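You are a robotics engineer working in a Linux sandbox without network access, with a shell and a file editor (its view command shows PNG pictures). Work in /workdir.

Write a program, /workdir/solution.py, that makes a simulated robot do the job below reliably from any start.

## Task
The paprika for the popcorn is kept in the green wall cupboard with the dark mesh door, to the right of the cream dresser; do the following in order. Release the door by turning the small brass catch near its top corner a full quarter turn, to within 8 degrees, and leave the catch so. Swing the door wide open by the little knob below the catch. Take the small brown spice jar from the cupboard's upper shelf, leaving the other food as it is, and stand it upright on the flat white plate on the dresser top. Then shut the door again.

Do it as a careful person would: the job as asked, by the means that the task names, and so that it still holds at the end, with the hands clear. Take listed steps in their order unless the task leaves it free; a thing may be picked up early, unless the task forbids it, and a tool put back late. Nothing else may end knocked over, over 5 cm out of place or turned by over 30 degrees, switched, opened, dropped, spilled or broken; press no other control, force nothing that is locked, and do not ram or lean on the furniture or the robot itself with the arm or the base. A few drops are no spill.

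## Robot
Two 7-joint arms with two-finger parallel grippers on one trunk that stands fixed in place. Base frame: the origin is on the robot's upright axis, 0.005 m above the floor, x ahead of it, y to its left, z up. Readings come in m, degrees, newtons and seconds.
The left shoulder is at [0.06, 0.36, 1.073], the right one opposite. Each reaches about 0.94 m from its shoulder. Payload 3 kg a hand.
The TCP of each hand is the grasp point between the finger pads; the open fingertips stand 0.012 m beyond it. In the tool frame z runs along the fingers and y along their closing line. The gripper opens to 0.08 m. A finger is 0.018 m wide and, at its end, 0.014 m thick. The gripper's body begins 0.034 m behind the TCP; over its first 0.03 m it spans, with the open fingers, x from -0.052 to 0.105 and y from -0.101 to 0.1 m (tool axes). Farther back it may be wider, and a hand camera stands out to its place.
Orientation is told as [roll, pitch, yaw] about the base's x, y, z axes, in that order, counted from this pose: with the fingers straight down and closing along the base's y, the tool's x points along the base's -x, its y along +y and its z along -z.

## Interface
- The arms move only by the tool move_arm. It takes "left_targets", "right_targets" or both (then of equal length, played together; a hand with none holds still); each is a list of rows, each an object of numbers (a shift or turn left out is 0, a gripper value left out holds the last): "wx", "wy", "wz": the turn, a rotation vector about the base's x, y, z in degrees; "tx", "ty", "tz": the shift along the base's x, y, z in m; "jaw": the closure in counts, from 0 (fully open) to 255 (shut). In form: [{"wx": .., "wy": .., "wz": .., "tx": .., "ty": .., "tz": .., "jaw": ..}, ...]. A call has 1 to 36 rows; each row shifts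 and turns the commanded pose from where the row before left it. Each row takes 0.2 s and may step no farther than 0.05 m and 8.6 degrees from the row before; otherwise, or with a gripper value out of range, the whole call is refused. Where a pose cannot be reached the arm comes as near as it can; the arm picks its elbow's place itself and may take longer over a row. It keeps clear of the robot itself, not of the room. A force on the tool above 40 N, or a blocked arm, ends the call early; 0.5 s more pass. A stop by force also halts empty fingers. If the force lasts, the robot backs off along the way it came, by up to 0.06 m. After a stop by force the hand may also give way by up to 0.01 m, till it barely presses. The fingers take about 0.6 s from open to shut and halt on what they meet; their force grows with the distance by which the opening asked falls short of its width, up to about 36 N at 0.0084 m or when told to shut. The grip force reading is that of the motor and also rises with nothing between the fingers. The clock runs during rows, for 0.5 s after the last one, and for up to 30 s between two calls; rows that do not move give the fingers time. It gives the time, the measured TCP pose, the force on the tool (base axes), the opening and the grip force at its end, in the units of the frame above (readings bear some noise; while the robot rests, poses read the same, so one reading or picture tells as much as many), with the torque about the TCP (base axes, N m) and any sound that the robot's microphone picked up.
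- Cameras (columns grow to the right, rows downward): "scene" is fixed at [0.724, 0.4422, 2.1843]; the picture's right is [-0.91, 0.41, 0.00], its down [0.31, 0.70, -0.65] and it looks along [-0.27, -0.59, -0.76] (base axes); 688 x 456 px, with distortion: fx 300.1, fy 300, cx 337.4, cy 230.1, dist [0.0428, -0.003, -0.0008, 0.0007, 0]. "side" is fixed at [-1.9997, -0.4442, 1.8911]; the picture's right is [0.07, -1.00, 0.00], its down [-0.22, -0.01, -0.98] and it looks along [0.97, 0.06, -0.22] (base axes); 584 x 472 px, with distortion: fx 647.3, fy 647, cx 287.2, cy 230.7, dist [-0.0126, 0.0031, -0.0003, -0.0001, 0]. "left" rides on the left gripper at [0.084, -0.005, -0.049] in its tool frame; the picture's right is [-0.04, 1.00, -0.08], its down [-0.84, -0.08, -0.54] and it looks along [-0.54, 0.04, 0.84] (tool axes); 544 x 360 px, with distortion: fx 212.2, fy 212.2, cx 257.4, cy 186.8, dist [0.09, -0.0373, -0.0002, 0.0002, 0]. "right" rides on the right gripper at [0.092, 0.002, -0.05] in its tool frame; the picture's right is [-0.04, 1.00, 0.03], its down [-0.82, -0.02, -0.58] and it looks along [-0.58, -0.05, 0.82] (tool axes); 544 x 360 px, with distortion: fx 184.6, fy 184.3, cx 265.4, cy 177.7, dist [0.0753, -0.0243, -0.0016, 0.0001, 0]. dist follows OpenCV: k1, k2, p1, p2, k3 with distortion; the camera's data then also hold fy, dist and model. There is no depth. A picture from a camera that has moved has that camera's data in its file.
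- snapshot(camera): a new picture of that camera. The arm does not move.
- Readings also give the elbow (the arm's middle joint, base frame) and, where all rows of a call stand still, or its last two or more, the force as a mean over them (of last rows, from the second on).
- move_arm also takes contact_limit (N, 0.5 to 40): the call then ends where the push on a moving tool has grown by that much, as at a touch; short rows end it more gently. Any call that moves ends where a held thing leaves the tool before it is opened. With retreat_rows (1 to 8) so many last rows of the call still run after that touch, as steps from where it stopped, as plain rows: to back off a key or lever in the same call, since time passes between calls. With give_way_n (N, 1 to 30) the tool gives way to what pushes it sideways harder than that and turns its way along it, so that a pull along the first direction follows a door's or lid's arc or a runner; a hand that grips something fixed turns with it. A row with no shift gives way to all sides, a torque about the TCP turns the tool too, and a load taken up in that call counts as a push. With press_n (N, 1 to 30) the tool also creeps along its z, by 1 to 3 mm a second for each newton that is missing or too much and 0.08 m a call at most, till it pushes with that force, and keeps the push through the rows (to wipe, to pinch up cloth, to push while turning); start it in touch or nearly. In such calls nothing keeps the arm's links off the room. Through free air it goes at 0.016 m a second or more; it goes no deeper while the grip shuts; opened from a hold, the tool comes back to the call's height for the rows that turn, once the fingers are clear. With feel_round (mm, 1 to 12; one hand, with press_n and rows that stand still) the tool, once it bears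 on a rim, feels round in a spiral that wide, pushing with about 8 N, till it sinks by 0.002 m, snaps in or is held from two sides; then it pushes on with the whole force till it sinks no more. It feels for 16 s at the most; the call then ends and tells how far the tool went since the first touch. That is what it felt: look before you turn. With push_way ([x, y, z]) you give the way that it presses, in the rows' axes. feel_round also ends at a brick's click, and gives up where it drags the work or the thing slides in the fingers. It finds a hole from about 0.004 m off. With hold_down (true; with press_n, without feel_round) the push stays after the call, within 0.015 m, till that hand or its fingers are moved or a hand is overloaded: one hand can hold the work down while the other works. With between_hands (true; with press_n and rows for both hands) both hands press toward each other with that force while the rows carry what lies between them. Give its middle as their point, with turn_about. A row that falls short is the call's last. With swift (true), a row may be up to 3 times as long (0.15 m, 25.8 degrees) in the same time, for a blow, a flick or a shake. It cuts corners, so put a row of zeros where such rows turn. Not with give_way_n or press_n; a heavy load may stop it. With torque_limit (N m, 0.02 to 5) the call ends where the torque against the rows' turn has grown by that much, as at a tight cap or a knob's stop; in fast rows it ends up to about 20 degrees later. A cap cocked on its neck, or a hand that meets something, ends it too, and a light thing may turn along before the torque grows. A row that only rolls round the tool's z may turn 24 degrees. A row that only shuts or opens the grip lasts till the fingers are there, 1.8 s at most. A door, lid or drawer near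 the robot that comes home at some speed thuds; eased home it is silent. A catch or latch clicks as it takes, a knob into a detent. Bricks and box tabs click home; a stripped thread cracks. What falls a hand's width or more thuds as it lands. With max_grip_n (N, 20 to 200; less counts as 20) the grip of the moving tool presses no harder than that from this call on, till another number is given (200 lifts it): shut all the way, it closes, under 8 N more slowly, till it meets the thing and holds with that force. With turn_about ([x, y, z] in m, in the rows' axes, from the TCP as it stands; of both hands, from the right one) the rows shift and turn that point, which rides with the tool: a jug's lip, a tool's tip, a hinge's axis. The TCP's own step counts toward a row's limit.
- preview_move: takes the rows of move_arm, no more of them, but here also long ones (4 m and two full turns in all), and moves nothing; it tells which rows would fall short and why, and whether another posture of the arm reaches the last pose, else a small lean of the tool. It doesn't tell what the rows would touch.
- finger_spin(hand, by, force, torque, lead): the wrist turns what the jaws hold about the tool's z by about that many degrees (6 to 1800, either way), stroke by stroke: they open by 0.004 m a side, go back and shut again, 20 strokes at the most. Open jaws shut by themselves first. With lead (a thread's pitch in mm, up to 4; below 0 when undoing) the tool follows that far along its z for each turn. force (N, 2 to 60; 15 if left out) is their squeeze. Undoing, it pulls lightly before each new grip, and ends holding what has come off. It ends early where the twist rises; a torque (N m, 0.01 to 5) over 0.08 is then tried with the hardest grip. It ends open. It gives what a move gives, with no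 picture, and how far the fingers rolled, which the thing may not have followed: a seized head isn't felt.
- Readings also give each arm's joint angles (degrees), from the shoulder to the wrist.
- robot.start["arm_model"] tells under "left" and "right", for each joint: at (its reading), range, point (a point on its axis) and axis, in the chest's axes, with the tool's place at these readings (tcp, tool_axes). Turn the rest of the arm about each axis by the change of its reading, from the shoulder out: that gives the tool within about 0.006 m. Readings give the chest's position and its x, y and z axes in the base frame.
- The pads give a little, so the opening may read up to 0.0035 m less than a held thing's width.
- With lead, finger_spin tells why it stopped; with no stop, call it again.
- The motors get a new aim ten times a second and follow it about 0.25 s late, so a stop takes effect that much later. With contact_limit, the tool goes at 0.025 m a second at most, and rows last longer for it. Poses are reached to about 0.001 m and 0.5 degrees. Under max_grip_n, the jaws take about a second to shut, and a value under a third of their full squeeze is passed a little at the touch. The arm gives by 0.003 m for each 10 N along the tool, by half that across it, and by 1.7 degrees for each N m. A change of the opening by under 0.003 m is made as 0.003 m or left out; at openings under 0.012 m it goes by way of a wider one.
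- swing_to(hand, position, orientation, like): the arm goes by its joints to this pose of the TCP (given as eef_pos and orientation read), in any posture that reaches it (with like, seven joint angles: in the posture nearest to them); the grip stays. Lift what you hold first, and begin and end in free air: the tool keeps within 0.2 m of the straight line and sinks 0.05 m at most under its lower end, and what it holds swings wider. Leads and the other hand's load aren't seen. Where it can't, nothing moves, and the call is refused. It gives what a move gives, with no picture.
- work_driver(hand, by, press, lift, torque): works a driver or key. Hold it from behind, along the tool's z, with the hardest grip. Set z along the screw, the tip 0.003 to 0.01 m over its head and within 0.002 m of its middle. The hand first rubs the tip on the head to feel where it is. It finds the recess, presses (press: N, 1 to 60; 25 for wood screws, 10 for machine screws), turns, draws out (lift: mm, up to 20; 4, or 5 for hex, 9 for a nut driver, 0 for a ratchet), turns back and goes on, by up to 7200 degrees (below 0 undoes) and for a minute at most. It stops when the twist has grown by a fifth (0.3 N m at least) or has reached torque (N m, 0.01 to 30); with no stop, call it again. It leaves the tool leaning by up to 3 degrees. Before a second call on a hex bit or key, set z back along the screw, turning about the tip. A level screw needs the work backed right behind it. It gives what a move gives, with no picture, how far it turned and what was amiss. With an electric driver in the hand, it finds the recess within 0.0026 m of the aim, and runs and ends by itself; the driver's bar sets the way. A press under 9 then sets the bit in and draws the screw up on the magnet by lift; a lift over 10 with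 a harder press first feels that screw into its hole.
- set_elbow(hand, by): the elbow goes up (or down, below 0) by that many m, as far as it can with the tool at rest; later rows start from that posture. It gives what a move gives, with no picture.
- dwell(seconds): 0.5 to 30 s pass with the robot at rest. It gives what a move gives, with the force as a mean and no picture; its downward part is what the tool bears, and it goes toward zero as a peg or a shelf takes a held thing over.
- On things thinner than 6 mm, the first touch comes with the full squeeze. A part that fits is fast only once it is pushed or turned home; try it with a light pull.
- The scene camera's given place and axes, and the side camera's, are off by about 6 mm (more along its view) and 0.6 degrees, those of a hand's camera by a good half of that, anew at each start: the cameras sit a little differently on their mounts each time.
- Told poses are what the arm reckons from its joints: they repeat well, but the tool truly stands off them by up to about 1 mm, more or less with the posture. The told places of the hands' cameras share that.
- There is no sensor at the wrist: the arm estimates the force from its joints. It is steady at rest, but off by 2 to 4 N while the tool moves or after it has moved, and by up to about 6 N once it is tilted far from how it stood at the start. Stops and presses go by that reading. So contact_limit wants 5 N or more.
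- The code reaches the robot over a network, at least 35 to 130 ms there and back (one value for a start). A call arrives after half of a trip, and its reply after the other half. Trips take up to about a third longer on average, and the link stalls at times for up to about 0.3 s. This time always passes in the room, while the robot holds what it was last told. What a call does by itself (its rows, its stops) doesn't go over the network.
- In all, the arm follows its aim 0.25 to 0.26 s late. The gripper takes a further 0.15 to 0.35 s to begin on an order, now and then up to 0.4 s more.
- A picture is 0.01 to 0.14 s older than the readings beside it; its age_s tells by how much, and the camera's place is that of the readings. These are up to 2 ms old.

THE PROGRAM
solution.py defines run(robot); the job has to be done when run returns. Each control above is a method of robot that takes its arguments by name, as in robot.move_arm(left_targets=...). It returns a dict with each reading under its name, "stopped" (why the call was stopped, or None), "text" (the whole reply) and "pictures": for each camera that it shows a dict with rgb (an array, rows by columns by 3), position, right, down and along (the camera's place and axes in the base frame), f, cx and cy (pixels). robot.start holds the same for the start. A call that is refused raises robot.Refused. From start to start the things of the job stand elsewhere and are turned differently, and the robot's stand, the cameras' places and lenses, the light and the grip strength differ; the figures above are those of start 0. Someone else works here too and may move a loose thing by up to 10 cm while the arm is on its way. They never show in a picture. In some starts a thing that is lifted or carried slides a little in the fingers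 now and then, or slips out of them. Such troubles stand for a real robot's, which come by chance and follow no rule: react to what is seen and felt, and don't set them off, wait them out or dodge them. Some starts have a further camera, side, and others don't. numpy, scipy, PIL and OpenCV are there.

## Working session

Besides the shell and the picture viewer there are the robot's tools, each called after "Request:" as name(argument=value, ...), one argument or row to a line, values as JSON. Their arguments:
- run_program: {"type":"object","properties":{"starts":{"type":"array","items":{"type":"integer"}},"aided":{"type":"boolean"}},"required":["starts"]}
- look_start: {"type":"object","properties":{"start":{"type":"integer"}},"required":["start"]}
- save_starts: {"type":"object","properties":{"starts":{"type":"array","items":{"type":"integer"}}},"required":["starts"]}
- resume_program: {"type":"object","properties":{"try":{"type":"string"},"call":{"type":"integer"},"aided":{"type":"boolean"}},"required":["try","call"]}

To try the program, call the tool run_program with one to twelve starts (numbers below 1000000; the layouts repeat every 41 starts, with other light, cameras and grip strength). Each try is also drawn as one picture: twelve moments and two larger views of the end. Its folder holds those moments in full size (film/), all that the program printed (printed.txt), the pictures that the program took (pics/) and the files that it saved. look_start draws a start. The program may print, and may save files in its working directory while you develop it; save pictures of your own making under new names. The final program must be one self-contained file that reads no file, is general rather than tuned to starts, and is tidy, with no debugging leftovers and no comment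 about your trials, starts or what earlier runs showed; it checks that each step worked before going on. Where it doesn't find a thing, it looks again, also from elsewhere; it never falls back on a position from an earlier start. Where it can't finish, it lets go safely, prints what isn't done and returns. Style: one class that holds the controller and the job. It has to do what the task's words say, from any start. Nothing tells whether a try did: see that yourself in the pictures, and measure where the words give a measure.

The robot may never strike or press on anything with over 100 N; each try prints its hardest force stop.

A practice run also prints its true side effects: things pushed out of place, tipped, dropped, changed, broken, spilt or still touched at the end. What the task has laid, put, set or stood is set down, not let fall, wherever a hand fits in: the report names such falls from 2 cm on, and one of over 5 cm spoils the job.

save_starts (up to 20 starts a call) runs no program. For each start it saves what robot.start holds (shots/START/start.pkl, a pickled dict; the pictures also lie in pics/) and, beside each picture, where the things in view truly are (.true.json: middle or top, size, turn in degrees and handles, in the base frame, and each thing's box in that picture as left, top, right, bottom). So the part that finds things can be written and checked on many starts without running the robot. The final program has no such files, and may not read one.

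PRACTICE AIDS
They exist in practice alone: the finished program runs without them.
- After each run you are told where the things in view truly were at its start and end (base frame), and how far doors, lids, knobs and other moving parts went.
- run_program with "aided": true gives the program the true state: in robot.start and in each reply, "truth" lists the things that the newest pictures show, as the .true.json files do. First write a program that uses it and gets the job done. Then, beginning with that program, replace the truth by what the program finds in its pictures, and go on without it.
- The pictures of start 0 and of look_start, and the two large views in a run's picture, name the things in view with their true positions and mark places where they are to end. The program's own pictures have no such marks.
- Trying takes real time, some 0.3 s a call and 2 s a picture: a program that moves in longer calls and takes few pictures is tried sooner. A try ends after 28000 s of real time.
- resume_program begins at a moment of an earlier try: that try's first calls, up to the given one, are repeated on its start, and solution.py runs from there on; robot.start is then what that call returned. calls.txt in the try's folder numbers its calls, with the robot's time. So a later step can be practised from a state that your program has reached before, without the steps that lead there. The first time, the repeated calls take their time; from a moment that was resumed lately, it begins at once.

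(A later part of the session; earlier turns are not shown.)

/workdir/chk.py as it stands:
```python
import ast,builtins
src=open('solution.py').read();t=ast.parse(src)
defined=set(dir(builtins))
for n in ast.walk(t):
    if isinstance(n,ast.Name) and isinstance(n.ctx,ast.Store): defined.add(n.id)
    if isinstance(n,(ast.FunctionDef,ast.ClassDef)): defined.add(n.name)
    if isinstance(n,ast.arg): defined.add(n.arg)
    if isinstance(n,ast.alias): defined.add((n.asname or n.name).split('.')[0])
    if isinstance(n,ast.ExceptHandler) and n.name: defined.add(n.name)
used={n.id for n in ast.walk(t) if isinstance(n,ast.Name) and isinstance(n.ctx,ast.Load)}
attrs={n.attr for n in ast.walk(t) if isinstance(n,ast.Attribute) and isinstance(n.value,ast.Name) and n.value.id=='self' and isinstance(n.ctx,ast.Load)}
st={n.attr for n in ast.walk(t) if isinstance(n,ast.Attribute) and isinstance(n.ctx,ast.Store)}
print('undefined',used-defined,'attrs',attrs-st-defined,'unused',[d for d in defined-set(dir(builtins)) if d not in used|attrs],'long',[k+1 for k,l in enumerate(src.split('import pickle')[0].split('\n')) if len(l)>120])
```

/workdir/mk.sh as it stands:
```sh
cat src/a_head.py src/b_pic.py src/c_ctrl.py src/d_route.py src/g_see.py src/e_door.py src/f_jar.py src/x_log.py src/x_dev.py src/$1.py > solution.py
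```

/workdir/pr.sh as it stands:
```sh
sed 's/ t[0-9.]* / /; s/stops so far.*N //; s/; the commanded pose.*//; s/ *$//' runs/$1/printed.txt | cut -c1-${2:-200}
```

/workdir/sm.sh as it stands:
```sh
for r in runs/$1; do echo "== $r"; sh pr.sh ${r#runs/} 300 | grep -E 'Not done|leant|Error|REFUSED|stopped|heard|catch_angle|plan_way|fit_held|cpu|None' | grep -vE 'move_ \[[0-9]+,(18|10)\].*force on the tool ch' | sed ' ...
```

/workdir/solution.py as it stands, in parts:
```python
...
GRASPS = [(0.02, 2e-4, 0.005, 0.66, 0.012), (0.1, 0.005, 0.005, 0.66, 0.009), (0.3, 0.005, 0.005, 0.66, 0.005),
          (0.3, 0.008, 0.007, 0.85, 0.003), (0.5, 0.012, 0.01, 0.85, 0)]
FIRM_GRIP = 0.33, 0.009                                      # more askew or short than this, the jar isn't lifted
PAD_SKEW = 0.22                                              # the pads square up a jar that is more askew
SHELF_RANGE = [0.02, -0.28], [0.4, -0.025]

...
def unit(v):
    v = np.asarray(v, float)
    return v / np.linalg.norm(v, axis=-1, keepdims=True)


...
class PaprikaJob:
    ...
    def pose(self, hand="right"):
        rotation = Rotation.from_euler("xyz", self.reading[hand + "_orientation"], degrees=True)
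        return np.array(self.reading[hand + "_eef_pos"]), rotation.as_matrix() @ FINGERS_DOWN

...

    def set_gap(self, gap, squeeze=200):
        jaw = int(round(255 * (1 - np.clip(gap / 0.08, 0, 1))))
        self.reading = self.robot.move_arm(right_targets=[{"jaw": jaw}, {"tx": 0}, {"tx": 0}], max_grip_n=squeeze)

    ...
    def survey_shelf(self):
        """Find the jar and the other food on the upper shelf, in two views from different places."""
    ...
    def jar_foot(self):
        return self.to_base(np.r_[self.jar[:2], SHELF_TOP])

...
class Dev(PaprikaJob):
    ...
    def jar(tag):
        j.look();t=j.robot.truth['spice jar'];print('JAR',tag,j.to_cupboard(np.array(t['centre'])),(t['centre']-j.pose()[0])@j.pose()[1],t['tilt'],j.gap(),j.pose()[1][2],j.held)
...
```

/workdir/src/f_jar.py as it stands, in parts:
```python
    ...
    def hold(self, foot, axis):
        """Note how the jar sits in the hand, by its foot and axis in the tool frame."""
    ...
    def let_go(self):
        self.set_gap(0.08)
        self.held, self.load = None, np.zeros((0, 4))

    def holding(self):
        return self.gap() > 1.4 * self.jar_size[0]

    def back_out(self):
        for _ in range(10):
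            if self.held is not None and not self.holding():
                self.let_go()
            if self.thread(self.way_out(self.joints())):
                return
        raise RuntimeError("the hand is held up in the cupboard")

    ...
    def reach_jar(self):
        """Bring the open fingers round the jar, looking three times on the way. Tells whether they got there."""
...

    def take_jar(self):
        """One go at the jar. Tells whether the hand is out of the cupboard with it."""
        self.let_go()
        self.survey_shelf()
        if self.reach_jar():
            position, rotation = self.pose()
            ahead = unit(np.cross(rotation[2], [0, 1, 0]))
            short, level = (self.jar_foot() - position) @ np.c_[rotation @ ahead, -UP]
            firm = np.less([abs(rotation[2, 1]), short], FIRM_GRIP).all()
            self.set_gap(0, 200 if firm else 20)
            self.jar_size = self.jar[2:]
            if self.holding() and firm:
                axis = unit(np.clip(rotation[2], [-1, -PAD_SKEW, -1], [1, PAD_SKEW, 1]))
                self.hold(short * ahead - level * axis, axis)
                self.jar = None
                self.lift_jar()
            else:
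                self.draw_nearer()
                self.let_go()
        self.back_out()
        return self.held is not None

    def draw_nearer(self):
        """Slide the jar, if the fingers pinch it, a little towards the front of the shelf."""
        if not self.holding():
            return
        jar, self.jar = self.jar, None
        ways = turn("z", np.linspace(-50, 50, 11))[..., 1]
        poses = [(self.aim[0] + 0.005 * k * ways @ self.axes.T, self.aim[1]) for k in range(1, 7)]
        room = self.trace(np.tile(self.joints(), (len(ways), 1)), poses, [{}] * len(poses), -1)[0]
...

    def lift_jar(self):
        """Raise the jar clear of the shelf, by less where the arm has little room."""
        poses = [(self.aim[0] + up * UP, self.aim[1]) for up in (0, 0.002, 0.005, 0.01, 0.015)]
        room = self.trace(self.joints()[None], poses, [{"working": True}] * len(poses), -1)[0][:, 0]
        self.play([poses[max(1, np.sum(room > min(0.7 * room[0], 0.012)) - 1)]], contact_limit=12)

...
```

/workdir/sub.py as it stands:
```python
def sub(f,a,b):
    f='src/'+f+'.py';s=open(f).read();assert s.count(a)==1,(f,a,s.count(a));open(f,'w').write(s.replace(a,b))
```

Request:
resume_program(
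  try="026_start19",
  call=64,
  aided=true,
)

```text
start 19: the program ran to its end; ended at 245 s after 45 calls; force stops 0; side effects: none; picture: runs/029_start19/film.png
truly, at the start (base frame, m): meat safe catch middle [0.648, -0.818, 1.506], turned to -0.0 degrees (shut 0.0, open 90.0); meat safe door middle [0.452, -0.835, 1.426], turned to 0.0 degrees (shut 0.0, open 105.0); spice jar middle [0.295, -0.941, 1.471], turned -180.0 degrees; enamel plate middle [0.651, -0.033, 0.876], turned -4.0 degrees; cheese wheel middle [0.42, -1.011, 1.256], turned -158.0 degrees; dry salami middle [0.505, -0.897, 1.455], turned 168.0 degrees; grater crank middle [0.716, 0.439, 0.954], turned to 0.0 degrees (shut 0.0, open 360.0); ham sandwich middle [0.564, -0.954, 1.239]; lard pot middle [0.971, 0.479, 1.444], turned -91.0 degrees; lard pot lid middle [0.971, 0.479, 1.459], turned -91.0 degrees; sandwich press lid middle [-0.074, -0.809, 0.949], turned to -0.0 degrees (shut 0.0, open 100.0)
truly, at the end (base frame, m): meat safe catch middle [0.663, -0.819, 1.522], turned to 90.0 degrees (shut 0.0, open 90.0); meat safe door middle [0.218, -0.63, 1.426], turned to 105.0 degrees (shut 0.0, open 105.0); spice jar middle [0.661, -0.018, 0.907], turned -74.0 degrees; enamel plate middle [0.651, -0.033, 0.876], turned -4.0 degrees; popcorn maker switch middle [0.825, -0.053, 0.913], turned to -30.0 degrees (shut -30.0, open 30.0); popcorn maker middle [0.892, -0.055, 0.995], turned -91.0 degrees; popcorn bowl middle [0.677, -0.261, 0.907], turned -1.0 degrees; grater crank middle [0.716, 0.439, 0.954], turned to 0.0 degrees (shut 0.0, open 360.0); string drawer middle [0.765, -0.047, 0.728], slid to 0.0 (shut 0.0, open 0.346); mould drawer middle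 [0.962, 0.003, 1.322], slid to 0.0 (shut 0.0, open 0.122); lard pot middle [0.971, 0.479, 1.444], turned -91.0 degrees; piping drawer middle [0.96, -0.11, 1.322], slid to 0.0 (shut 0.0, open 0.122); lard pot lid middle [0.971, 0.479, 1.459], turned -91.0 degrees
truly, parts that move: meat safe catch turns from 0 (shut) to 90 (open) degrees: -0 at the start, -0 to 90 on the way, 90 at the end; meat safe door turns from 0 (shut) to 105 (open) degrees: 0 at the start, 0 to 105 on the way, 105 at the end; grater crank turns from 0 (shut) to 360 (open) degrees: 0 at the start, 0 to 0 on the way, 0 at the end; sandwich press lid turns from 0 (shut) to 100 (open) degrees: -0 at the start, -0 to -0 on the way, -0 at the end; left shutter turns from 0 (shut) to 170 (open) degrees: 148.5 at the start, 148.5 to 148.5 on the way, 148.5 at the end; dial scale pan slides from 0 (shut) to 30 (open) mm: 0 at the start, 0 to 0 on the way, 0 at the end; cake candle drawer slides from 0 (shut) to 122 (open) mm: 0 at the start, 0 to 0 on the way, 0 at the end; toothpick drawer slides from 0 (shut) to 122 (open) mm: 0 at the start, 0 to 0 on the way, 0 at the end
```

```bash
cd /workdir && grep -E 'JAR|plan_way|stopp|leant|fit_held' runs/029*/printed.txt
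```

```text
JAR set_gap [ 0.0408 -0.1193  0.2648] [-0.0351 -0.0867  0.1759] 0 0.0799 [ 0.8846 -0.3811 -0.2688] None
plan_way_in 0.0065 [ 0.822  -0.4781 -0.3094]
plan_way_in 0.0067 [ 0.8221 -0.479  -0.3077]
plan_way_in 0.0072 [ 0.824  -0.4776 -0.3048]
plan_way_in 0.0073 [ 0.8245 -0.4804 -0.299 ]
JAR reach_jar [ 0.0408 -0.1193  0.2648] [-0.01    0.014   0.0091] 0 0.0799 [ 0.8241 -0.4809 -0.2993] None
JAR set_gap [ 0.045  -0.1262  0.2668] [-0.0175  0.0059  0.0112] 6 0.0465 [ 0.83   -0.473  -0.2956] None
JAR lift_jar [ 0.045  -0.1262  0.2668] [-0.0177  0.0059  0.0112] 6 0.0462 [ 0.831  -0.4702 -0.2973] (array([-0.0484,  0.0133,  0.0216]), array([ 0.9117, -0.2434, -0.3311]))
JAR back_out [0.1085 0.0392 0.2938] [-0.0226  0.0007  0.0167] 28 0.038 [ 0.8231 -0.5117 -0.2463] (array([-0.0484,  0.0133,  0.0216]), array([ 0.9117, -0.2434, -0.3311]))
JAR carry_to [ 0.3857  0.8011 -0.2162] [-0.0224  0.001   0.0175] 12 0.038 [ 0.9121 -0.2478 -0.3265] (array([-0.0484,  0.0133,  0.0216]), array([ 0.9117, -0.2434, -0.3311]))
fit_held_jar 0.59 foot [-0.0054  0.0055  0.0139] swing 10
JAR see_held_jar [ 0.3857  0.8021 -0.2162] [-0.0228  0.0004  0.0168] 12 0.038 [ 0.9121 -0.2478 -0.3265] (array([-0.0564,  0.0178,  0.0316]), array([ 0.876 , -0.2624, -0.4046]))
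  37 move_ [36,5] t239.4 p[0.6501,-0.0181,0.9366] q[100,83,-78,99,14,48,-76] F[-0.6,0.6,0.0] T[-0.1,-0.02,0.02] g0.038 [90.0, 105.0] stopped in row 34 (right hand): the force on the tool changed by as much as was asked; the commanded pose now lies on the row's line, as far along as the tool got
JAR lower_jar [ 0.3855  0.8101 -0.2962] [-0.0225  0.0005  0.0167] 11 0.038 [ 0.8788 -0.2606 -0.3997] (array([-0.0564,  0.0178,  0.0316]), array([ 0.876 , -0.2624, -0.4046]))
JAR set_gap [ 0.3875  0.8112 -0.2992] [-0.0255 -0.0009  0.0185] 0 0.0795 [ 0.8788 -0.2606 -0.3997] (array([-0.0564,  0.0178,  0.0316]), array([ 0.876 , -0.2624, -0.4046]))
JAR leave_jar [ 0.3875  0.8112 -0.2992] [-0.1393  0.032   0.1407] 0 0.0795 [ 0.878  -0.2593 -0.4024] None
```

```bash
cd /workdir && for r in runs/02[3-7]*; do grep -q fit_held $r/printed.txt && { echo -n "$r "; grep plan_way_in $r/printed.txt | tail -1 | tr '\n' ' '; grep -B1 fit_held $r/printed.txt | sed 's/true jar \[[^]]*\]//' | tr '\n' ' '; echo; }; done
```

```text
runs/023_start17 plan_way_in 0.0167 [ 0.9379 -0.02   -0.3464]  [-0.0116 -0.      0.0112] 1 fit_held_jar 0.63 foot [-0.0046 -0.0005  0.0041] swing 2 
runs/023_start18 plan_way_in 0.0133 [ 0.9153 -0.02   -0.4023]  [-0.0064 -0.0003  0.0101] 1 fit_held_jar 0.62 foot [-0.0035 -0.0015 -0.0054] swing 5 
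runs/023_start6 plan_way_in 0.0088 [ 0.9205 -0.3    -0.2504]  [-0.0089  0.0013  0.008 ] 4 fit_held_jar 0.62 foot [-0.0056 -0.0068 -0.0036] swing 3 
runs/023_start60 plan_way_in 0.0062 [ 0.8965 -0.3    -0.326 ]  [-0.0078  0.0016  0.012 ] 8 fit_held_jar 0.53 foot [-0.0071 -0.0079  0.0004] swing 3 
runs/025_start1 plan_way_in 0.0240 [ 0.9629 -0.02   -0.2692]  [-0.0311 -0.0007  0.0058] 1 fit_held_jar 0.60 foot [-0.0102 -0.0047  0.0341] swing 25 
runs/025_start51 plan_way_in 0.0082 [ 0.9108  0.1019 -0.4   ]  [-0.0201 -0.001   0.0117] 0 fit_held_jar 0.66 foot [-0.0014 -0.0063 -0.006 ] swing 8 
runs/026_start0 plan_way_in 0.0263 [ 0.9406 -0.02   -0.3389]  [-0.0168  0.0001  0.0096] 2 fit_held_jar 0.69 foot [-0.0077 -0.0004 -0.0044] swing 6 
runs/026_start1 plan_way_in 0.0235 [ 0.9635 -0.02   -0.2671]  [-0.0082 -0.0003  0.001 ] 2 fit_held_jar 0.62 foot [-0.0042 -0.0021 -0.0017] swing 2 
runs/026_start19 plan_way_in 0.0036 [ 0.9098 -0.3    -0.2867]  [-0.0139 -0.0005  0.0128] 13 fit_held_jar 0.55 foot [-0.0093 -0.0211  0.0052] swing 11 
runs/026_start2 plan_way_in 0.0127 [ 0.8948 -0.1    -0.435 ]  [-0.0083  0.0005  0.0095] 6 fit_held_jar 0.62 foot [-0.0119 -0.011   0.0066] swing 9 
runs/026_start4 plan_way_in 0.0266 [ 0.8494 -0.02   -0.5273]  [-0.011  -0.0004  0.0111] 1 fit_held_jar 0.59 foot [-0.0042 -0.0014 -0.0028] swing 4 
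runs/027_start89 plan_way_in 0.0105 [ 0.8494 -0.3    -0.4341]  [-0.0104 -0.0003  0.0092] 11 fit_held_jar 0.61 foot [-0.0092 -0.0103  0.007 ] swing 13 
runs/027_start92 plan_way_in 0.0080 [ 0.9123  0.1006 -0.3969]  [-0.0188 -0.0014  0.0084] 0 fit_held_jar 0.67 foot [-0.0023 -0.0063 -0.0078] swing 9 
runs/027_start94 plan_way_in 0.0294 [ 0.935   0.0003 -0.3546]  [-0.0131  0.0005  0.0036] 2 fit_held_jar 0.59 foot [-0.0039  0.      0.0041] swing 2 
runs/027_start97 plan_way_in 0.0128 [ 0.9455 -0.02   -0.3251]  [-0.0096  0.0003  0.0088] 0 fit_held_jar 0.64 foot [-0.0039 -0.0023 -0.0006] swing 4 
```

```bash
cd /workdir && export OMP_NUM_THREADS=1 OPENBLAS_NUM_THREADS=1 && cat > e1.py <<'E'
from sub import sub
import re
sub('a_head','''          (0.3, 0.008, 0.007, 0.85, 0.003), (0.5, 0.012, 0.01, 0.85, 0)]
FIRM_GRIP = 0.33, 0.009                                      # more askew or short than this, the jar isn't lifted
PAD_SKEW = 0.22                                              # the pads square up a jar that is more askew
''','''          (0.3, 0.012, 0.006, 0.75, 0.004), (0.5, 0.013, 0.005, 0.75, 0)]
PAD_SKEW = 0.1                                               # the pads soon square up a jar that is more askew
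''')
s=open('src/f_jar.py').read()
a=s.index('    def take_jar(self):');b=s.index('    def lift_jar(self):')
s=s[:a]+'''    def take_jar(self):
        """One go at the jar. Tells whether the hand is out of the cupboard with it."""
        self.let_go()
        self.survey_shelf()
        if self.reach_jar():
            self.grip_jar()
        self.back_out()
        if self.held is None:
            return False
        foot, axis = self.held
        squared = unit(np.clip(axis, [-1, -PAD_SKEW, -1], [1, PAD_SKEW, 1]))
        self.hold(foot + (foot @ axis) * (squared - axis), squared)
        return True

    def grip_jar(self):
        """Shut the fingers, and lift the jar if it is between them."""
        position, rotation = self.pose()
        foot, axis = (self.jar_foot() - position) @ rotation, rotation[2]
        ahead = unit(np.cross(axis, [0, 1, 0]))
        self.jar_size = self.jar[2:]
        self.set_gap(0)
        if self.holding():
            self.hold((foot @ ahead) * ahead + (foot @ axis) * axis, axis)
            self.jar = None
            self.lift_jar()
        else:
            self.let_go()

'''+s[b:]
open('src/f_jar.py','w').write(s)
sub('c_ctrl','''    def set_gap(self, gap, squeeze=200):''','''    def set_gap(self, gap):''')
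sub('c_ctrl',''', max_grip_n=squeeze)''',''')''')
E
python e1.py; sh mk.sh x_t6; python chk.py; sed -n 112p solution.py
```

```text
undefined set() attrs set() unused ['__init__', 'run', '__getattr__', '_'] long [110]
                        [[.24, .08, .39], [.18, -.17, .22]], [[.13, .09, .37], [.2, -.17, .22]],
```

```bash
cd /workdir && export OMP_NUM_THREADS=1 OPENBLAS_NUM_THREADS=1 && ls runs | tail -4 && cat > e1.py <<'E'
from sub import sub
sub('a_head','''[[-.2, .45, .55], [.05, .3, .2]], [[.05, .65, .3], [.1, .2, .15]]])''','''[[-.2, .45, .55], [.05, .3, .2]],
                        [[.05, .65, .3], [.1, .2, .15]]])''')
E
python e1.py; sh mk.sh x_t6; python chk.py; sed -n '/def take_jar/,$p' src/f_jar.py
```

```text
027_start94
027_start97
028_start19
029_start19
undefined set() attrs set() unused ['_', '__getattr__', 'run', '__init__'] long []
    def take_jar(self):
        """One go at the jar. Tells whether the hand is out of the cupboard with it."""
        self.let_go()
        self.survey_shelf()
        if self.reach_jar():
            self.grip_jar()
        self.back_out()
        if self.held is None:
            return False
        foot, axis = self.held
        squared = unit(np.clip(axis, [-1, -PAD_SKEW, -1], [1, PAD_SKEW, 1]))
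        self.hold(foot + (foot @ axis) * (squared - axis), squared)
        return True

    def grip_jar(self):
        """Shut the fingers, and lift the jar if it is between them."""
        position, rotation = self.pose()
        foot, axis = (self.jar_foot() - position) @ rotation, rotation[2]
        ahead = unit(np.cross(axis, [0, 1, 0]))
        self.jar_size = self.jar[2:]
        self.set_gap(0)
        if self.holding():
            self.hold((foot @ ahead) * ahead + (foot @ axis) * axis, axis)
            self.jar = None
            self.lift_jar()
        else:
            self.let_go()

    def lift_jar(self):
        """Raise the jar clear of the shelf, by less where the arm has little room."""
        poses = [(self.aim[0] + up * UP, self.aim[1]) for up in (0, 0.002, 0.005, 0.01, 0.015)]
        room = self.trace(self.joints()[None], poses, [{"working": True}] * len(poses), -1)[0][:, 0]
        self.play([poses[max(1, np.sum(room > min(0.7 * room[0], 0.012)) - 1)]], contact_limit=12)

    def put_back(self):
        """Stand the jar on the shelf again, by the way that it came."""
        position, rotation = tool_poses(self.grasp)
        way = self.way_out(self.solve(self.grasp, position + 0.012 * UP, rotation, 5)[0][0])[::-1]
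        self.travel(way[:1])
        if self.thread(way):
            self.lower_jar(self.hinge[2] + SHELF_TOP)
            self.let_go()
        self.back_out()

    # ---------------------------------------------------------------- standing it on the plate

    def over(self, spot, heading, height):
        """The tool's pose that holds the jar upright with its foot so high over a spot."""
        rotation = self.axes @ turn("z", heading) @ axes_of(self.held[1], UP).T
        return spot + height * UP - rotation @ self.held[0], rotation

    def carry_to(self, spot):
        """Carry the jar, about upright and by a short way, to over a spot. Gives the hand's heading there."""
        headings = self.rng.uniform(-50, 90, 600)
        q, which = self.postures(*self.over(spot, headings, 0.09), 6)
        poses = [self.over(spot, headings[which], height) for height in (0.09, 0.05, 0.02)]
        room = self.trace(q, poses, [{"working": True}] * len(poses))[0][-1]
        best = np.argsort(sweep(q - self.joints()) - 40 * np.minimum(room, 0.025) - 5 * np.minimum(room, 0.04))[:40]
        best = best[room[best] > 0.008]
        return headings[which[best[self.travel(q[best])]]]

    def see_held_jar(self):
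        """Note how far the jar has slid in the fingers. Its swing shows less surely, and counts half."""
        foot, axis, match = self.fit_held_jar(self.look())
        if match > 0.4:
            slid = self.held[0] + (foot - self.held[0]) @ axis * axis
            self.hold((foot + slid) / 2, unit(axis + self.held[1]))

    def lower_jar(self, level):
        """Lower the jar slowly until it is borne, about at this level. Tells whether it is."""
        for limit in (5, 6, 8):
            position, rotation = self.pose()
            touched = not self.shift((level - 0.015 - (position + rotation @ self.held[0])[2]) * UP, 0.001,
                                     contact_limit=limit)
            position, rotation = self.pose()
            if touched and (position + rotation @ self.held[0])[2] < level + 0.01:
                break
        return touched

    def stand_jar(self):
        """Stand the jar on the plate, following the plate if that is moved. Tells whether it stands there."""
        def still_there():
            seen = self.find_plate()
            if not self.holding() or seen is None or np.linalg.norm(seen - plate) > 0.03:
                return False
            plate[:] = (plate + seen) / 2
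            return True

        for _ in range(5):
            plate = self.find_plate()
            if not self.holding():
                return False
            if plate is None:
                self.carry_to(self.to_base(np.mean(PLATE_RANGE, 0)[:3] + 0.1 * UP))
                continue
            heading = self.carry_to(plate)
            if not still_there():
                continue
            self.see_held_jar()
            self.play([self.over(plate, heading, 0.05)], 0.015)
            self.play([self.over(plate, heading, 0.03)], 0.01, contact_limit=8)
            if still_there() and self.lower_jar(plate[2]) and still_there():
                self.leave_jar(plate)
                return True
            self.play([self.over(plate, heading, 0.09)], 0.015)
        raise RuntimeError("the plate wasn't found at rest")

    def leave_jar(self, plate):
        """Let go, see that the jar stands upright on the plate, and take the hand up and away from it."""
        self.let_go()
        self.shift(-0.07 * self.aim[1][:, 2] + 0.03 * UP, 0.01)
        low, high = self.to_cupboard(plate) + np.array([[-0.04, -0.04, 0], [0.04, 0.04, self.jar_size[1]]])
        self.room = np.vstack([ROOM_BOXES, [[low, high]]])
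        for _ in range(3):
            if self.spot_jar([self.look()], low[:2] - 0.01, high[:2] + 0.01, low[2]) is not None:
                self.go_to(self.aim[0] + 0.1 * UP, self.aim[1])
                self.room[-1, :, :2] += [[-0.06], [0.06]]
                return
            self.go_to(self.aim[0] - 0.04 * self.aim[1][:, 2], self.aim[1])
        raise RuntimeError("the jar was set down but isn't seen upright on the plate")

    def move_jar(self):
        for _ in range(6):
            if self.take_jar() and self.stand_jar():
                return
        raise RuntimeError("the jar couldn't be taken")

    # ---------------------------------------------------------------- the job

    def shut_door(self):
        if self.food is not None:
            self.back_out()
        if self.held is not None and self.holding():
            self.put_back()
        if self.held is not None and self.holding():
            raise RuntimeError("the hand still holds the jar")
        self.let_go()
        self.food = self.jar = None
        self.swing_door(0, 0.8)

    def withdraw(self):
        """See that the catch stands as it was left, and take the hand well clear."""
        for view in self.look_from(*self.to_base(CATCH_VIEW)):
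            angle, match = self.catch_angle(view)
            if match > 0.6 and angle < CATCH_DONE:
                self.release_door(angle)
        self.go_to(self.aim[0] + self.axes @ [-0.08, 0.1, 0], self.aim[1])

    def attempt(self, name, step):
        try:
            step()
        except (RuntimeError, self.robot.Refused) as trouble:
            print(f"Not done: {name} ({trouble}).")
            return False
        return True

    def run(self):
        opening = [("find the cupboard", self.find_cupboard), ("turn the catch", self.release_door),
                   ("open the door", lambda: self.swing_door(DOOR_WIDE, 5))]
        if all(self.attempt(*step) for step in opening):
            self.attempt("stand the jar on the plate", self.move_jar)
        else:
            print("Not done: the steps after that one.")
        if self.hinge is not None and self.attempt("shut the door", self.shut_door):
            self.attempt("end with the catch turned and the hand clear", self.withdraw)
```

Request:
run_program(
  starts=[97,101,87,90,99,129,130],
  aided=true,
)

```text
start 97: the program ran to its end; ended at 399 s after 147 calls; force stops 0; side effects: none; picture: runs/030_start97/film.png
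truly, at the start (base frame, m): meat safe catch middle [0.611, -0.799, 1.502], turned to -0.0 degrees (shut 0.0, open 90.0); meat safe door middle [0.416, -0.823, 1.422], turned to 0.0 degrees (shut 0.0, open 105.0); spice jar middle [0.276, -0.886, 1.468], turned -34.0 degrees; enamel plate middle [0.591, 0.061, 0.872], turned 179.0 degrees; lard pot middle [0.891, 0.508, 1.44], turned -89.0 degrees; grater crank middle [0.638, 0.459, 0.95], turned to 0.0 degrees (shut 0.0, open 360.0); lard pot lid middle [0.891, 0.508, 1.455], turned -89.0 degrees; cheese wheel middle [0.38, -0.959, 1.255], turned 172.0 degrees; sunflower oil bottle middle [0.913, 0.383, 1.559], turned -89.0 degrees
truly, at the end (base frame, m): meat safe catch middle [0.626, -0.799, 1.518], turned to 90.0 degrees (shut 0.0, open 90.0); meat safe door middle [0.416, -0.823, 1.422], turned to -0.0 degrees (shut 0.0, open 105.0); spice jar middle [0.591, 0.068, 0.904], turned 85.0 degrees; enamel plate middle [0.591, 0.061, 0.872], turned 179.0 degrees; dry salami middle [0.515, -0.907, 1.451], turned 171.0 degrees; lard pot middle [0.891, 0.508, 1.44], turned -89.0 degrees; grater crank middle [0.638, 0.459, 0.95], turned to 0.0 degrees (shut 0.0, open 360.0); lard pot lid middle [0.891, 0.508, 1.455], turned -89.0 degrees; dry salami middle [0.446, -0.975, 1.451], turned 157.0 degrees; ham sandwich middle [0.532, -0.937, 1.235]; sunflower oil bottle middle [0.913, 0.383, 1.559], turned -89.0 degrees; cheese wheel middle [0.38, -0.959, 1.255], turned 172.0 degrees; tea ball drawer middle [0.907, -0.646, 1.318], slid to 0.0 (shut 0.0, open 0.122); napkin ring drawer middle [0.906, -0.533, 1.318], slid to 0.0 (shut 0.0, open 0.122)
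truly, parts that move: meat safe catch turns from 0 (shut) to 90 (open) degrees: -0 at the start, -0 to 90 on the way, 90 at the end; meat safe door turns from 0 (shut) to 105 (open) degrees: 0 at the start, 0 to 105 on the way, -0 at the end; grater crank turns from 0 (shut) to 360 (open) degrees: 0 at the start, 0 to 0 on the way, 0 at the end; dial scale pan slides from 0 (shut) to 30 (open) mm: 0 at the start, 0 to 0 on the way, 0 at the end; tea ball drawer slides from 0 (shut) to 122 (open) mm: 0 at the start, 0 to 0 on the way, 0 at the end; napkin ring drawer slides from 0 (shut) to 122 (open) mm: 0 at the start, 0 to 0 on the way, 0 at the end; calendar weekday dial turns from 0 (shut) to 270 (open) degrees: 99.6 at the start, 99.6 to 99.6 on the way, 99.6 at the end; egg cup drawer slides from 0 (shut) to 122 (open) mm: 0 at the start, 0 to 0 on the way, 0 at the end

start 101: the program ran to its end; ended at 357 s after 134 calls; force stops 0; side effects: none; picture: runs/030_start101/film.png
truly, at the start (base frame, m): meat safe catch middle [0.648, -0.818, 1.506], turned to -0.0 degrees (shut 0.0, open 90.0); meat safe door middle [0.452, -0.835, 1.426], turned to 0.0 degrees (shut 0.0, open 105.0); spice jar middle [0.295, -0.941, 1.471], turned -180.0 degrees; enamel plate middle [0.651, -0.033, 0.876], turned -4.0 degrees; cheese wheel middle [0.42, -1.011, 1.256], turned -158.0 degrees; dry salami middle [0.505, -0.897, 1.455], turned 168.0 degrees; grater crank middle [0.716, 0.439, 0.954], turned to 0.0 degrees (shut 0.0, open 360.0); ham sandwich middle [0.564, -0.954, 1.239]; lard pot middle [0.971, 0.479, 1.444], turned -91.0 degrees; lard pot lid middle [0.971, 0.479, 1.459], turned -91.0 degrees; sandwich press lid middle [-0.074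, -0.809, 0.949], turned to -0.0 degrees (shut 0.0, open 100.0)
truly, at the end (base frame, m): meat safe catch middle [0.663, -0.819, 1.522], turned to 90.0 degrees (shut 0.0, open 90.0); meat safe door middle [0.452, -0.835, 1.426], turned to -0.0 degrees (shut 0.0, open 105.0); spice jar middle [0.651, -0.021, 0.907], turned -78.0 degrees; enamel plate middle [0.651, -0.033, 0.876], turned -4.0 degrees; dry salami middle [0.505, -0.897, 1.455], turned 168.0 degrees; grater crank middle [0.716, 0.439, 0.954], turned to 0.0 degrees (shut 0.0, open 360.0); dry salami middle [0.539, -1.009, 1.455], turned 179.0 degrees; ham sandwich middle [0.564, -0.954, 1.239]; napkin ring drawer middle [0.951, -0.562, 1.322], slid to 0.0 (shut 0.0, open 0.122); lard pot middle [0.971, 0.479, 1.444], turned -91.0 degrees; tea ball drawer middle [0.949, -0.674, 1.322], slid to 0.0 (shut 0.0, open 0.122); lard pot lid middle [0.971, 0.479, 1.459], turned -91.0 degrees
truly, parts that move: meat safe catch turns from 0 (shut) to 90 (open) degrees: -0 at the start, -0 to 90 on the way, 90 at the end; meat safe door turns from 0 (shut) to 105 (open) degrees: 0 at the start, 0 to 105 on the way, -0 at the end; grater crank turns from 0 (shut) to 360 (open) degrees: 0 at the start, 0 to 0 on the way, 0 at the end; sandwich press lid turns from 0 (shut) to 100 (open) degrees: -0 at the start, -0 to -0 on the way, -0 at the end; tea ball drawer slides from 0 (shut) to 122 (open) mm: 0 at the start, 0 to 0 on the way, 0 at the end; napkin ring drawer slides from 0 (shut) to 122 (open) mm: 0 at the start, 0 to 0 on the way, 0 at the end; calendar weekday dial turns from 0 (shut) to 270 (open) degrees: 97.7 at the start, 97.7 to 97.7 on the way, 97.7 at the end; calendar month dial turns from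 0 (shut) to 308 (open) degrees: 187.1 at the start, 187.1 to 187.1 on the way, 187.1 at the end

start 87: the program ran to its end; ended at 414 s after 155 calls; force stops 0; side effects: none; picture: runs/030_start87/film.png
truly, at the start (base frame, m): meat safe catch middle [0.693, -0.77, 1.491], turned to -0.0 degrees (shut 0.0, open 90.0); meat safe door middle [0.499, -0.804, 1.41], turned to 0.0 degrees (shut 0.0, open 105.0); spice jar middle [0.472, -0.929, 1.46], turned 107.0 degrees; enamel plate middle [0.634, 0.036, 0.861], turned -85.0 degrees; grater crank middle [0.656, 0.488, 0.938], turned to 0.0 degrees (shut 0.0, open 360.0); lard pot middle [0.906, 0.549, 1.428], turned -86.0 degrees; lard pot lid middle [0.906, 0.549, 1.444], turned -86.0 degrees; sunflower oil bottle middle [0.934, 0.426, 1.547], turned -86.0 degrees; sandwich press lid middle [-0.027, -0.822, 0.934], turned to -0.0 degrees (shut 0.0, open 100.0)
truly, at the end (base frame, m): meat safe catch middle [0.708, -0.769, 1.506], turned to 90.0 degrees (shut 0.0, open 90.0); meat safe door middle [0.499, -0.804, 1.41], turned to -0.0 degrees (shut 0.0, open 105.0); spice jar middle [0.634, 0.031, 0.896], turned 178.0 degrees; enamel plate middle [0.634, 0.036, 0.861], turned -85.0 degrees; dry salami middle [0.613, -0.873, 1.44], turned 157.0 degrees; grater crank middle [0.656, 0.488, 0.938], turned to 0.0 degrees (shut 0.0, open 360.0); dry salami middle [0.607, -0.961, 1.44], turned 175.0 degrees; lard pot middle [0.906, 0.549, 1.428], turned -86.0 degrees; lard pot lid middle [0.906, 0.549, 1.444], turned -86.0 degrees; ham sandwich middle [0.62, -0.912, 1.224]; napkin ring drawer middle [0.973, -0.489, 1.307], slid to 0.0 (shut 0.0, open 0.122); tea ball drawer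 middle [0.981, -0.602, 1.307], slid to 0.0 (shut 0.0, open 0.122); sunflower oil bottle middle [0.934, 0.426, 1.547], turned -86.0 degrees; egg cup drawer middle [0.966, -0.377, 1.307], slid to 0.0 (shut 0.0, open 0.122)
truly, parts that move: meat safe catch turns from 0 (shut) to 90 (open) degrees: -0 at the start, -0 to 90 on the way, 90 at the end; meat safe door turns from 0 (shut) to 105 (open) degrees: 0 at the start, 0 to 105 on the way, -0 at the end; grater crank turns from 0 (shut) to 360 (open) degrees: 0 at the start, 0 to 0 on the way, 0 at the end; sandwich press lid turns from 0 (shut) to 100 (open) degrees: -0 at the start, -0 to -0 on the way, -0 at the end; napkin ring drawer slides from 0 (shut) to 122 (open) mm: 0 at the start, 0 to 0 on the way, 0 at the end; tea ball drawer slides from 0 (shut) to 122 (open) mm: 0 at the start, 0 to 0 on the way, 0 at the end; egg cup drawer slides from 0 (shut) to 122 (open) mm: 0 at the start, 0 to 0 on the way, 0 at the end; cake candle drawer slides from 0 (shut) to 122 (open) mm: 0 at the start, 0 to 0 on the way, 0 at the end

start 90: the program ran to its end; ended at 389 s after 154 calls; force stops 0; side effects: none; picture: runs/030_start90/film.png
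truly, at the start (base frame, m): meat safe catch middle [0.723, -0.709, 1.509], turned to -0.0 degrees (shut 0.0, open 90.0); meat safe door middle [0.529, -0.74, 1.429], turned to 0.0 degrees (shut 0.0, open 105.0); spice jar middle [0.42, -0.846, 1.477], turned 78.0 degrees; enamel plate middle [0.684, 0.118, 0.879], turned -88.0 degrees; sandwich press lid middle [0.002, -0.753, 0.952], turned to -0.0 degrees (shut 0.0, open 100.0); grater crank middle [0.698, 0.55, 0.957], turned to 0.0 degrees (shut 0.0, open 360.0); cheese wheel middle [0.487, -0.939, 1.264], turned -175.0 degrees; left shutter middle [0.043, -0.892, 1.659], turned to 159.1 degrees (shut 0.0, open 170.0)
truly, at the end (base frame, m): meat safe catch middle [0.738, -0.708, 1.525], turned to 90.0 degrees (shut 0.0, open 90.0); meat safe door middle [0.529, -0.74, 1.429], turned to -0.0 degrees (shut 0.0, open 105.0); spice jar middle [0.688, 0.108, 0.913], turned 165.0 degrees; enamel plate middle [0.684, 0.118, 0.879], turned -88.0 degrees; dry salami middle [0.599, -0.804, 1.458], turned -147.0 degrees; grater crank middle [0.698, 0.55, 0.957], turned to 0.0 degrees (shut 0.0, open 360.0); napkin ring drawer middle [1.006, -0.431, 1.325], slid to 0.0 (shut 0.0, open 0.122); dry salami middle [0.57, -0.911, 1.458], turned -143.0 degrees; ham sandwich middle [0.649, -0.85, 1.242]; tea ball drawer middle [1.012, -0.543, 1.325], slid to 0.0 (shut 0.0, open 0.122); egg cup drawer middle [1.0, -0.318, 1.325], slid to 0.0 (shut 0.0, open 0.122)
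truly, parts that move: meat safe catch turns from 0 (shut) to 90 (open) degrees: -0 at the start, -0 to 90 on the way, 90 at the end; meat safe door turns from 0 (shut) to 105 (open) degrees: 0 at the start, 0 to 105 on the way, -0 at the end; sandwich press lid turns from 0 (shut) to 100 (open) degrees: -0 at the start, -0 to -0 on the way, -0 at the end; grater crank turns from 0 (shut) to 360 (open) degrees: 0 at the start, 0 to 0 on the way, 0 at the end; left shutter turns from 0 (shut) to 170 (open) degrees: 159.1 at the start, 159.1 to 159.1 on the way, 159.1 at the end; cake candle drawer slides from 0 (shut) to 122 (open) mm: 0 at the start, 0 to 0 on the way, 0 at the end; toothpick drawer slides from 0 (shut) to 122 (open) mm: 0 at the start, 0 to 0 on the way, 0 at the end; egg cup drawer slides from 0 (shut) to 122 (open) mm: 0 at the start, 0 to 0 on the way, 0 at the end

start 99: the program ran to its end; ended at 336 s after 134 calls; force stops 0; side effects: none; picture: runs/030_start99/film.png
truly, at the start (base frame, m): meat safe catch middle [0.567, -0.847, 1.504], turned to -0.0 degrees (shut 0.0, open 90.0); meat safe door middle [0.371, -0.861, 1.423], turned to 0.0 degrees (shut 0.0, open 105.0); spice jar middle [0.486, -0.909, 1.471], turned 7.0 degrees; enamel plate middle [0.62, 0.03, 0.874], turned -2.0 degrees; grater crank middle [0.653, 0.409, 0.951], turned to 0.0 degrees (shut 0.0, open 360.0); cheese wheel middle [0.321, -0.982, 1.258], turned -134.0 degrees; lard pot middle [0.909, 0.446, 1.441], turned -92.0 degrees; lard pot lid middle [0.909, 0.446, 1.457], turned -92.0 degrees; sunflower oil bottle middle [0.925, 0.32, 1.56], turned -92.0 degrees
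truly, at the end (base frame, m): meat safe catch middle [0.582, -0.847, 1.519], turned to 90.0 degrees (shut 0.0, open 90.0); meat safe door middle [0.371, -0.861, 1.423], turned to -0.0 degrees (shut 0.0, open 105.0); spice jar middle [0.619, 0.03, 0.907], turned 26.0 degrees; enamel plate middle [0.62, 0.03, 0.874], turned -2.0 degrees; dry salami middle [0.467, -0.974, 1.452], turned 175.0 degrees; grater crank middle [0.653, 0.409, 0.951], turned to 0.0 degrees (shut 0.0, open 360.0); lard pot middle [0.909, 0.446, 1.441], turned -92.0 degrees; lard pot lid middle [0.909, 0.446, 1.457], turned -92.0 degrees; dry salami middle [0.455, -1.042, 1.452], turned 178.0 degrees; ham sandwich middle [0.481, -0.98, 1.237]; sunflower oil bottle middle [0.925, 0.32, 1.56], turned -92.0 degrees; napkin ring drawer middle [0.874, -0.594, 1.32], slid to 0.0 (shut 0.0, open 0.122); tea ball drawer middle [0.87, -0.707, 1.32], slid to 0.0 (shut 0.0, open 0.122); cheese wheel middle [0.321, -0.982, 1.258], turned -134.0 degrees; enamel mug middle [0.815, -0.362, 1.444], turned -127.0 degrees
truly, parts that move: meat safe catch turns from 0 (shut) to 90 (open) degrees: -0 at the start, -0 to 90 on the way, 90 at the end; meat safe door turns from 0 (shut) to 105 (open) degrees: 0 at the start, 0 to 105 on the way, -0 at the end; grater crank turns from 0 (shut) to 360 (open) degrees: 0 at the start, 0 to 0 on the way, 0 at the end; dial scale pan slides from 0 (shut) to 30 (open) mm: 0 at the start, 0 to 0 on the way, 0 at the end; egg cup drawer slides from 0 (shut) to 122 (open) mm: 0 at the start, 0 to 0 on the way, 0 at the end; tea ball drawer slides from 0 (shut) to 122 (open) mm: 0 at the start, 0 to 0 on the way, 0 at the end; napkin ring drawer slides from 0 (shut) to 122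 (open) mm: 0 at the start, 0 to 0 on the way, 0 at the end; calendar weekday dial turns from 0 (shut) to 270 (open) degrees: 72.2 at the start, 72.2 to 72.2 on the way, 72.2 at the end

start 129: the program ran to its end; ended at 371 s after 145 calls; force stops 0; side effects: none; picture: runs/030_start129/film.png
truly, at the start (base frame, m): meat safe catch middle [0.574, -0.827, 1.493], turned to -0.0 degrees (shut 0.0, open 90.0); meat safe door middle [0.377, -0.825, 1.412], turned to 0.0 degrees (shut 0.0, open 105.0); spice jar middle [0.215, -0.921, 1.458], turned -137.0 degrees; enamel plate middle [0.695, 0.043, 0.863], turned -6.0 degrees; cheese wheel middle [0.314, -0.947, 1.243], turned 157.0 degrees; dry salami middle [0.417, -0.924, 1.442], turned 176.0 degrees; grater crank middle [0.759, 0.419, 0.94], turned to 0.0 degrees (shut 0.0, open 360.0); ham sandwich middle [0.478, -0.953, 1.226]
truly, at the end (base frame, m): meat safe catch middle [0.589, -0.828, 1.508], turned to 90.0 degrees (shut 0.0, open 90.0); meat safe door middle [0.377, -0.825, 1.412], turned to -0.0 degrees (shut 0.0, open 105.0); spice jar middle [0.695, 0.049, 0.894], turned -15.0 degrees; enamel plate middle [0.695, 0.044, 0.863], turned -6.0 degrees; dry salami middle [0.417, -0.924, 1.442], turned 176.0 degrees; dry salami middle [0.466, -0.999, 1.442], turned -175.0 degrees; grater crank middle [0.759, 0.419, 0.94], turned to 0.0 degrees (shut 0.0, open 360.0); ham sandwich middle [0.478, -0.953, 1.226]; napkin ring drawer middle [0.9, -0.599, 1.309], slid to 0.0 (shut 0.0, open 0.122); tea ball drawer middle [0.887, -0.711, 1.309], slid to 0.0 (shut 0.0, open 0.122); cheese wheel middle [0.314, -0.947, 1.243], turned 157.0 degrees; egg cup drawer middle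 [0.912, -0.487, 1.309], slid to 0.0 (shut 0.0, open 0.122)
truly, parts that move: meat safe catch turns from 0 (shut) to 90 (open) degrees: -0 at the start, -0 to 90 on the way, 90 at the end; meat safe door turns from 0 (shut) to 105 (open) degrees: 0 at the start, 0 to 105 on the way, -0 at the end; grater crank turns from 0 (shut) to 360 (open) degrees: 0 at the start, 0 to 0 on the way, 0 at the end; dial scale pan slides from 0 (shut) to 30 (open) mm: 0 at the start, 0 to 0 on the way, 0 at the end; tea ball drawer slides from 0 (shut) to 122 (open) mm: 0 at the start, 0 to 0 on the way, 0 at the end; napkin ring drawer slides from 0 (shut) to 122 (open) mm: 0 at the start, 0 to 0 on the way, 0 at the end; calendar weekday dial turns from 0 (shut) to 270 (open) degrees: 107.8 at the start, 107.8 to 107.8 on the way, 107.8 at the end; calendar month dial turns from 0 (shut) to 308 (open) degrees: 303.3 at the start, 303.3 to 303.3 on the way, 303.3 at the end

start 130: the program ran to its end; ended at 332 s after 152 calls; force stops 0; side effects: none; picture: runs/030_start130/film.png
truly, at the start (base frame, m): meat safe catch middle [0.728, -0.688, 1.506], turned to -0.0 degrees (shut 0.0, open 90.0); meat safe door middle [0.536, -0.728, 1.425], turned to 0.0 degrees (shut 0.0, open 105.0); spice jar middle [0.466, -0.933, 1.471], turned 157.0 degrees; enamel plate middle [0.663, 0.188, 0.876], turned 6.0 degrees; sandwich press lid middle [0.011, -0.765, 0.949], turned to -0.0 degrees (shut 0.0, open 100.0); grater crank middle [0.645, 0.568, 0.953], turned to 0.0 degrees (shut 0.0, open 360.0); mould drawer middle [0.942, 0.165, 1.322], slid to 0.0 (shut 0.0, open 0.122); enamel mug middle [0.913, 0.133, 1.446], turned -134.0 degrees; left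 shutter middle [0.047, -0.887, 1.656], turned to 154.4 degrees (shut 0.0, open 170.0); lard pot middle [0.893, 0.639, 1.443], turned -84.0 degrees
truly, at the end (base frame, m): meat safe catch middle [0.743, -0.686, 1.521], turned to 90.0 degrees (shut 0.0, open 90.0); meat safe door middle [0.536, -0.728, 1.425], turned to -0.0 degrees (shut 0.0, open 105.0); spice jar middle [0.466, -0.933, 1.471], turned 157.0 degrees; enamel plate middle [0.663, 0.188, 0.876], turned 6.0 degrees; dry salami middle [0.631, -0.78, 1.455], turned -170.0 degrees; ham sandwich middle [0.661, -0.832, 1.239]; dry salami middle [0.615, -0.881, 1.455], turned -160.0 degrees; tea ball drawer middle [1.01, -0.509, 1.322], slid to 0.0 (shut 0.0, open 0.122); cheese wheel middle [0.523, -0.918, 1.257], turned -148.0 degrees; napkin ring drawer middle [0.998, -0.397, 1.322], slid to 0.0 (shut 0.0, open 0.122); dial scale pan middle [0.815, -0.369, 1.064], slid to 0.0 (shut 0.0, open 0.03); grater crank middle [0.645, 0.568, 0.953], turned to 0.0 degrees (shut 0.0, open 360.0); mould drawer middle [0.942, 0.165, 1.322], slid to 0.0 (shut 0.0, open 0.122); enamel mug middle [0.913, 0.133, 1.446], turned -134.0 degrees; calendar month dial middle [1.133, -0.739, 1.336], turned to 248.8 degrees (shut 0.0, open 308.0); egg cup drawer middle [0.987, -0.284, 1.322], slid to 0.0 (shut 0.0, open 0.122)
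truly, parts that move: meat safe catch turns from 0 (shut) to 90 (open) degrees: -0 at the start, -0 to 90 on the way, 90 at the end; meat safe door turns from 0 (shut) to 105 (open) degrees: 0 at the start, 0 to 2.9 on the way, -0 at the end; sandwich press lid turns from 0 (shut) to 100 (open) degrees: -0 at the start, -0 to -0 on the way, -0 at the end; grater crank turns from 0 (shut) to 360 (open) degrees: 0 at the start, 0 to 0 on the way, 0 at the end; mould drawer slides from 0 (shut) to 122 (open) mm: 0 at the start, 0 to 0 on the way, 0 at the end; left shutter turns from 0 (shut) to 170 (open) degrees: 154.4 at the start, 154.4 to 154.4 on the way, 154.4 at the end; tea ball drawer slides from 0 (shut) to 122 (open) mm: 0 at the start, 0 to 0 on the way, 0 at the end; napkin ring drawer slides from 0 (shut) to 122 (open) mm: 0 at the start, 0 to 0 on the way, 0 at the end
```

```bash
cd /workdir && sh sm.sh '030_*'
```

```text
== runs/030_start101
ca [-2. 0.95];ca [89. 0.92];pw 0.0053 [ 0.8198 -0.4945 -0.2888];pw 0.0073 [ 0.8205 -0.4919 -0.2912];pw 0.0082 [ 0.8228 -0.4895 -0.2886];pw 0.0085 [ 0.8225 -0.4918 -0.2857];fit_held_jar 0.52 foot [-0.0065 0.0079 0.0165] swing 12; 89 move_ [36,5] F[2.1,0.7,-0.1] g0.0347 [90.0, 105.0] stopped in row 34 force; 108 move_ [24] F[-0.5,1.7,-0.6] g0.055 [90.0, 105.0] stops so far: 1 stopped in row 22 the arm was blocked (arm near the robot's ;ca [86. 0.83];cpu 37.49614089;
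== runs/030_start129
ca [-1. 0.94];ca [92. 0.87];pw 0.0052 [ 0.9293 -0.3 -0.2153];pw 0.0060 [ 0.931 -0.3 -0.2081];pw 0.0068 [ 0.9279 -0.3 -0.2214];pw 0.0074 [ 0.9297 -0.3 -0.2138];fit_held_jar 0.54 foot [ 0.0023 0.0113 -0.0014] swing 14; 105 move_ [36,5] F[1.6,0.8,2.1] g0.0428 [90.0, 105.0] stopped in row 33 force;ca [88. 0.82];cpu 54.290005002;
== runs/030_start130
ca [-3. 0.94];ca [89. 0.86];Not done: open the door (the door stays at 2 degrees).;Not done: the steps after that one.;Not done: shut the door (the door stays at 1 degrees).;cpu 41.01534415;
== runs/030_start87
ca [-1. 0.95];ca [88. 0.94];pw 0.0220 [ 0.8816 -0.02 -0.4715];pw 0.0223 [ 0.8844 -0.02 -0.4662];pw 0.0220 [ 0.8826 -0.02 -0.4697];pw 0.0222 [ 0.8814 -0.02 -0.4719];fit_held_jar 0.67 foot [-0.0126 -0.0026 -0.0055] swing 14; 108 move_ [36,5] F[0.1,2.7,0.4] g0.0433 [90.0, 105.0] stopped in row 34 force;ca [84. 0.84];cpu 34.50646174;
== runs/030_start90
ca [-3. 0.96];ca [89. 0.93];pw 0.0160 [ 0.9336 -0.02 -0.3579];pw 0.0160 [ 0.9327 -0.02 -0.3602];pw 0.0145 [ 0.9313 -0.02 -0.3638];pw 0.0155 [ 0.9325 -0.02 -0.3606];fit_held_jar 0.51 foot [-0.0147 -0.0071 -0.0069] swing 11; 113 move_ [36,5] F[-0.4,-0.7,2.6] g0.0422 [90.0, 105.0] stopped in row 32 force;ca [92. 0.9];cpu 39.83764809;
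== runs/030_start97
ca [0. 0.92];ca [88. 0.88];pw 0.0129 [ 0.9312 -0.1 -0.3506];pw 0.0144 [ 0.9309 -0.1 -0.3512];pw 0.0121 [ 0.9466 -0.02 -0.3219];pw 0.0124 [ 0.9471 -0.02 -0.3202];fit_held_jar 0.65 foot [-0.0035 0.001 -0.0016] swing 3; 98 move_ [36,5] F[1.7,2.1,2.1] g0.0391 [90.0, 105.0] stopped in row 34 force;ca [84. 0.82];cpu 32.342104414;
== runs/030_start99
ca [-2. 0.94];ca [89. 0.92];pw 0.0162 [ 0.941 -0.02 -0.3379];pw 0.0172 [ 0.9406 -0.02 -0.3389];pw 0.0169 [ 0.9407 -0.02 -0.3387];pw 0.0166 [ 0.941 -0.02 -0.3378];fit_held_jar 0.66 foot [-0.0007 -0.0005 0.0001] swing 1; 94 move_ [36,5] F[-0.3,1.9,8.4] g0.0414 [90.0, 105.0] stopped in row 34 force;ca [83. 0.83];cpu 29.331501542;
```

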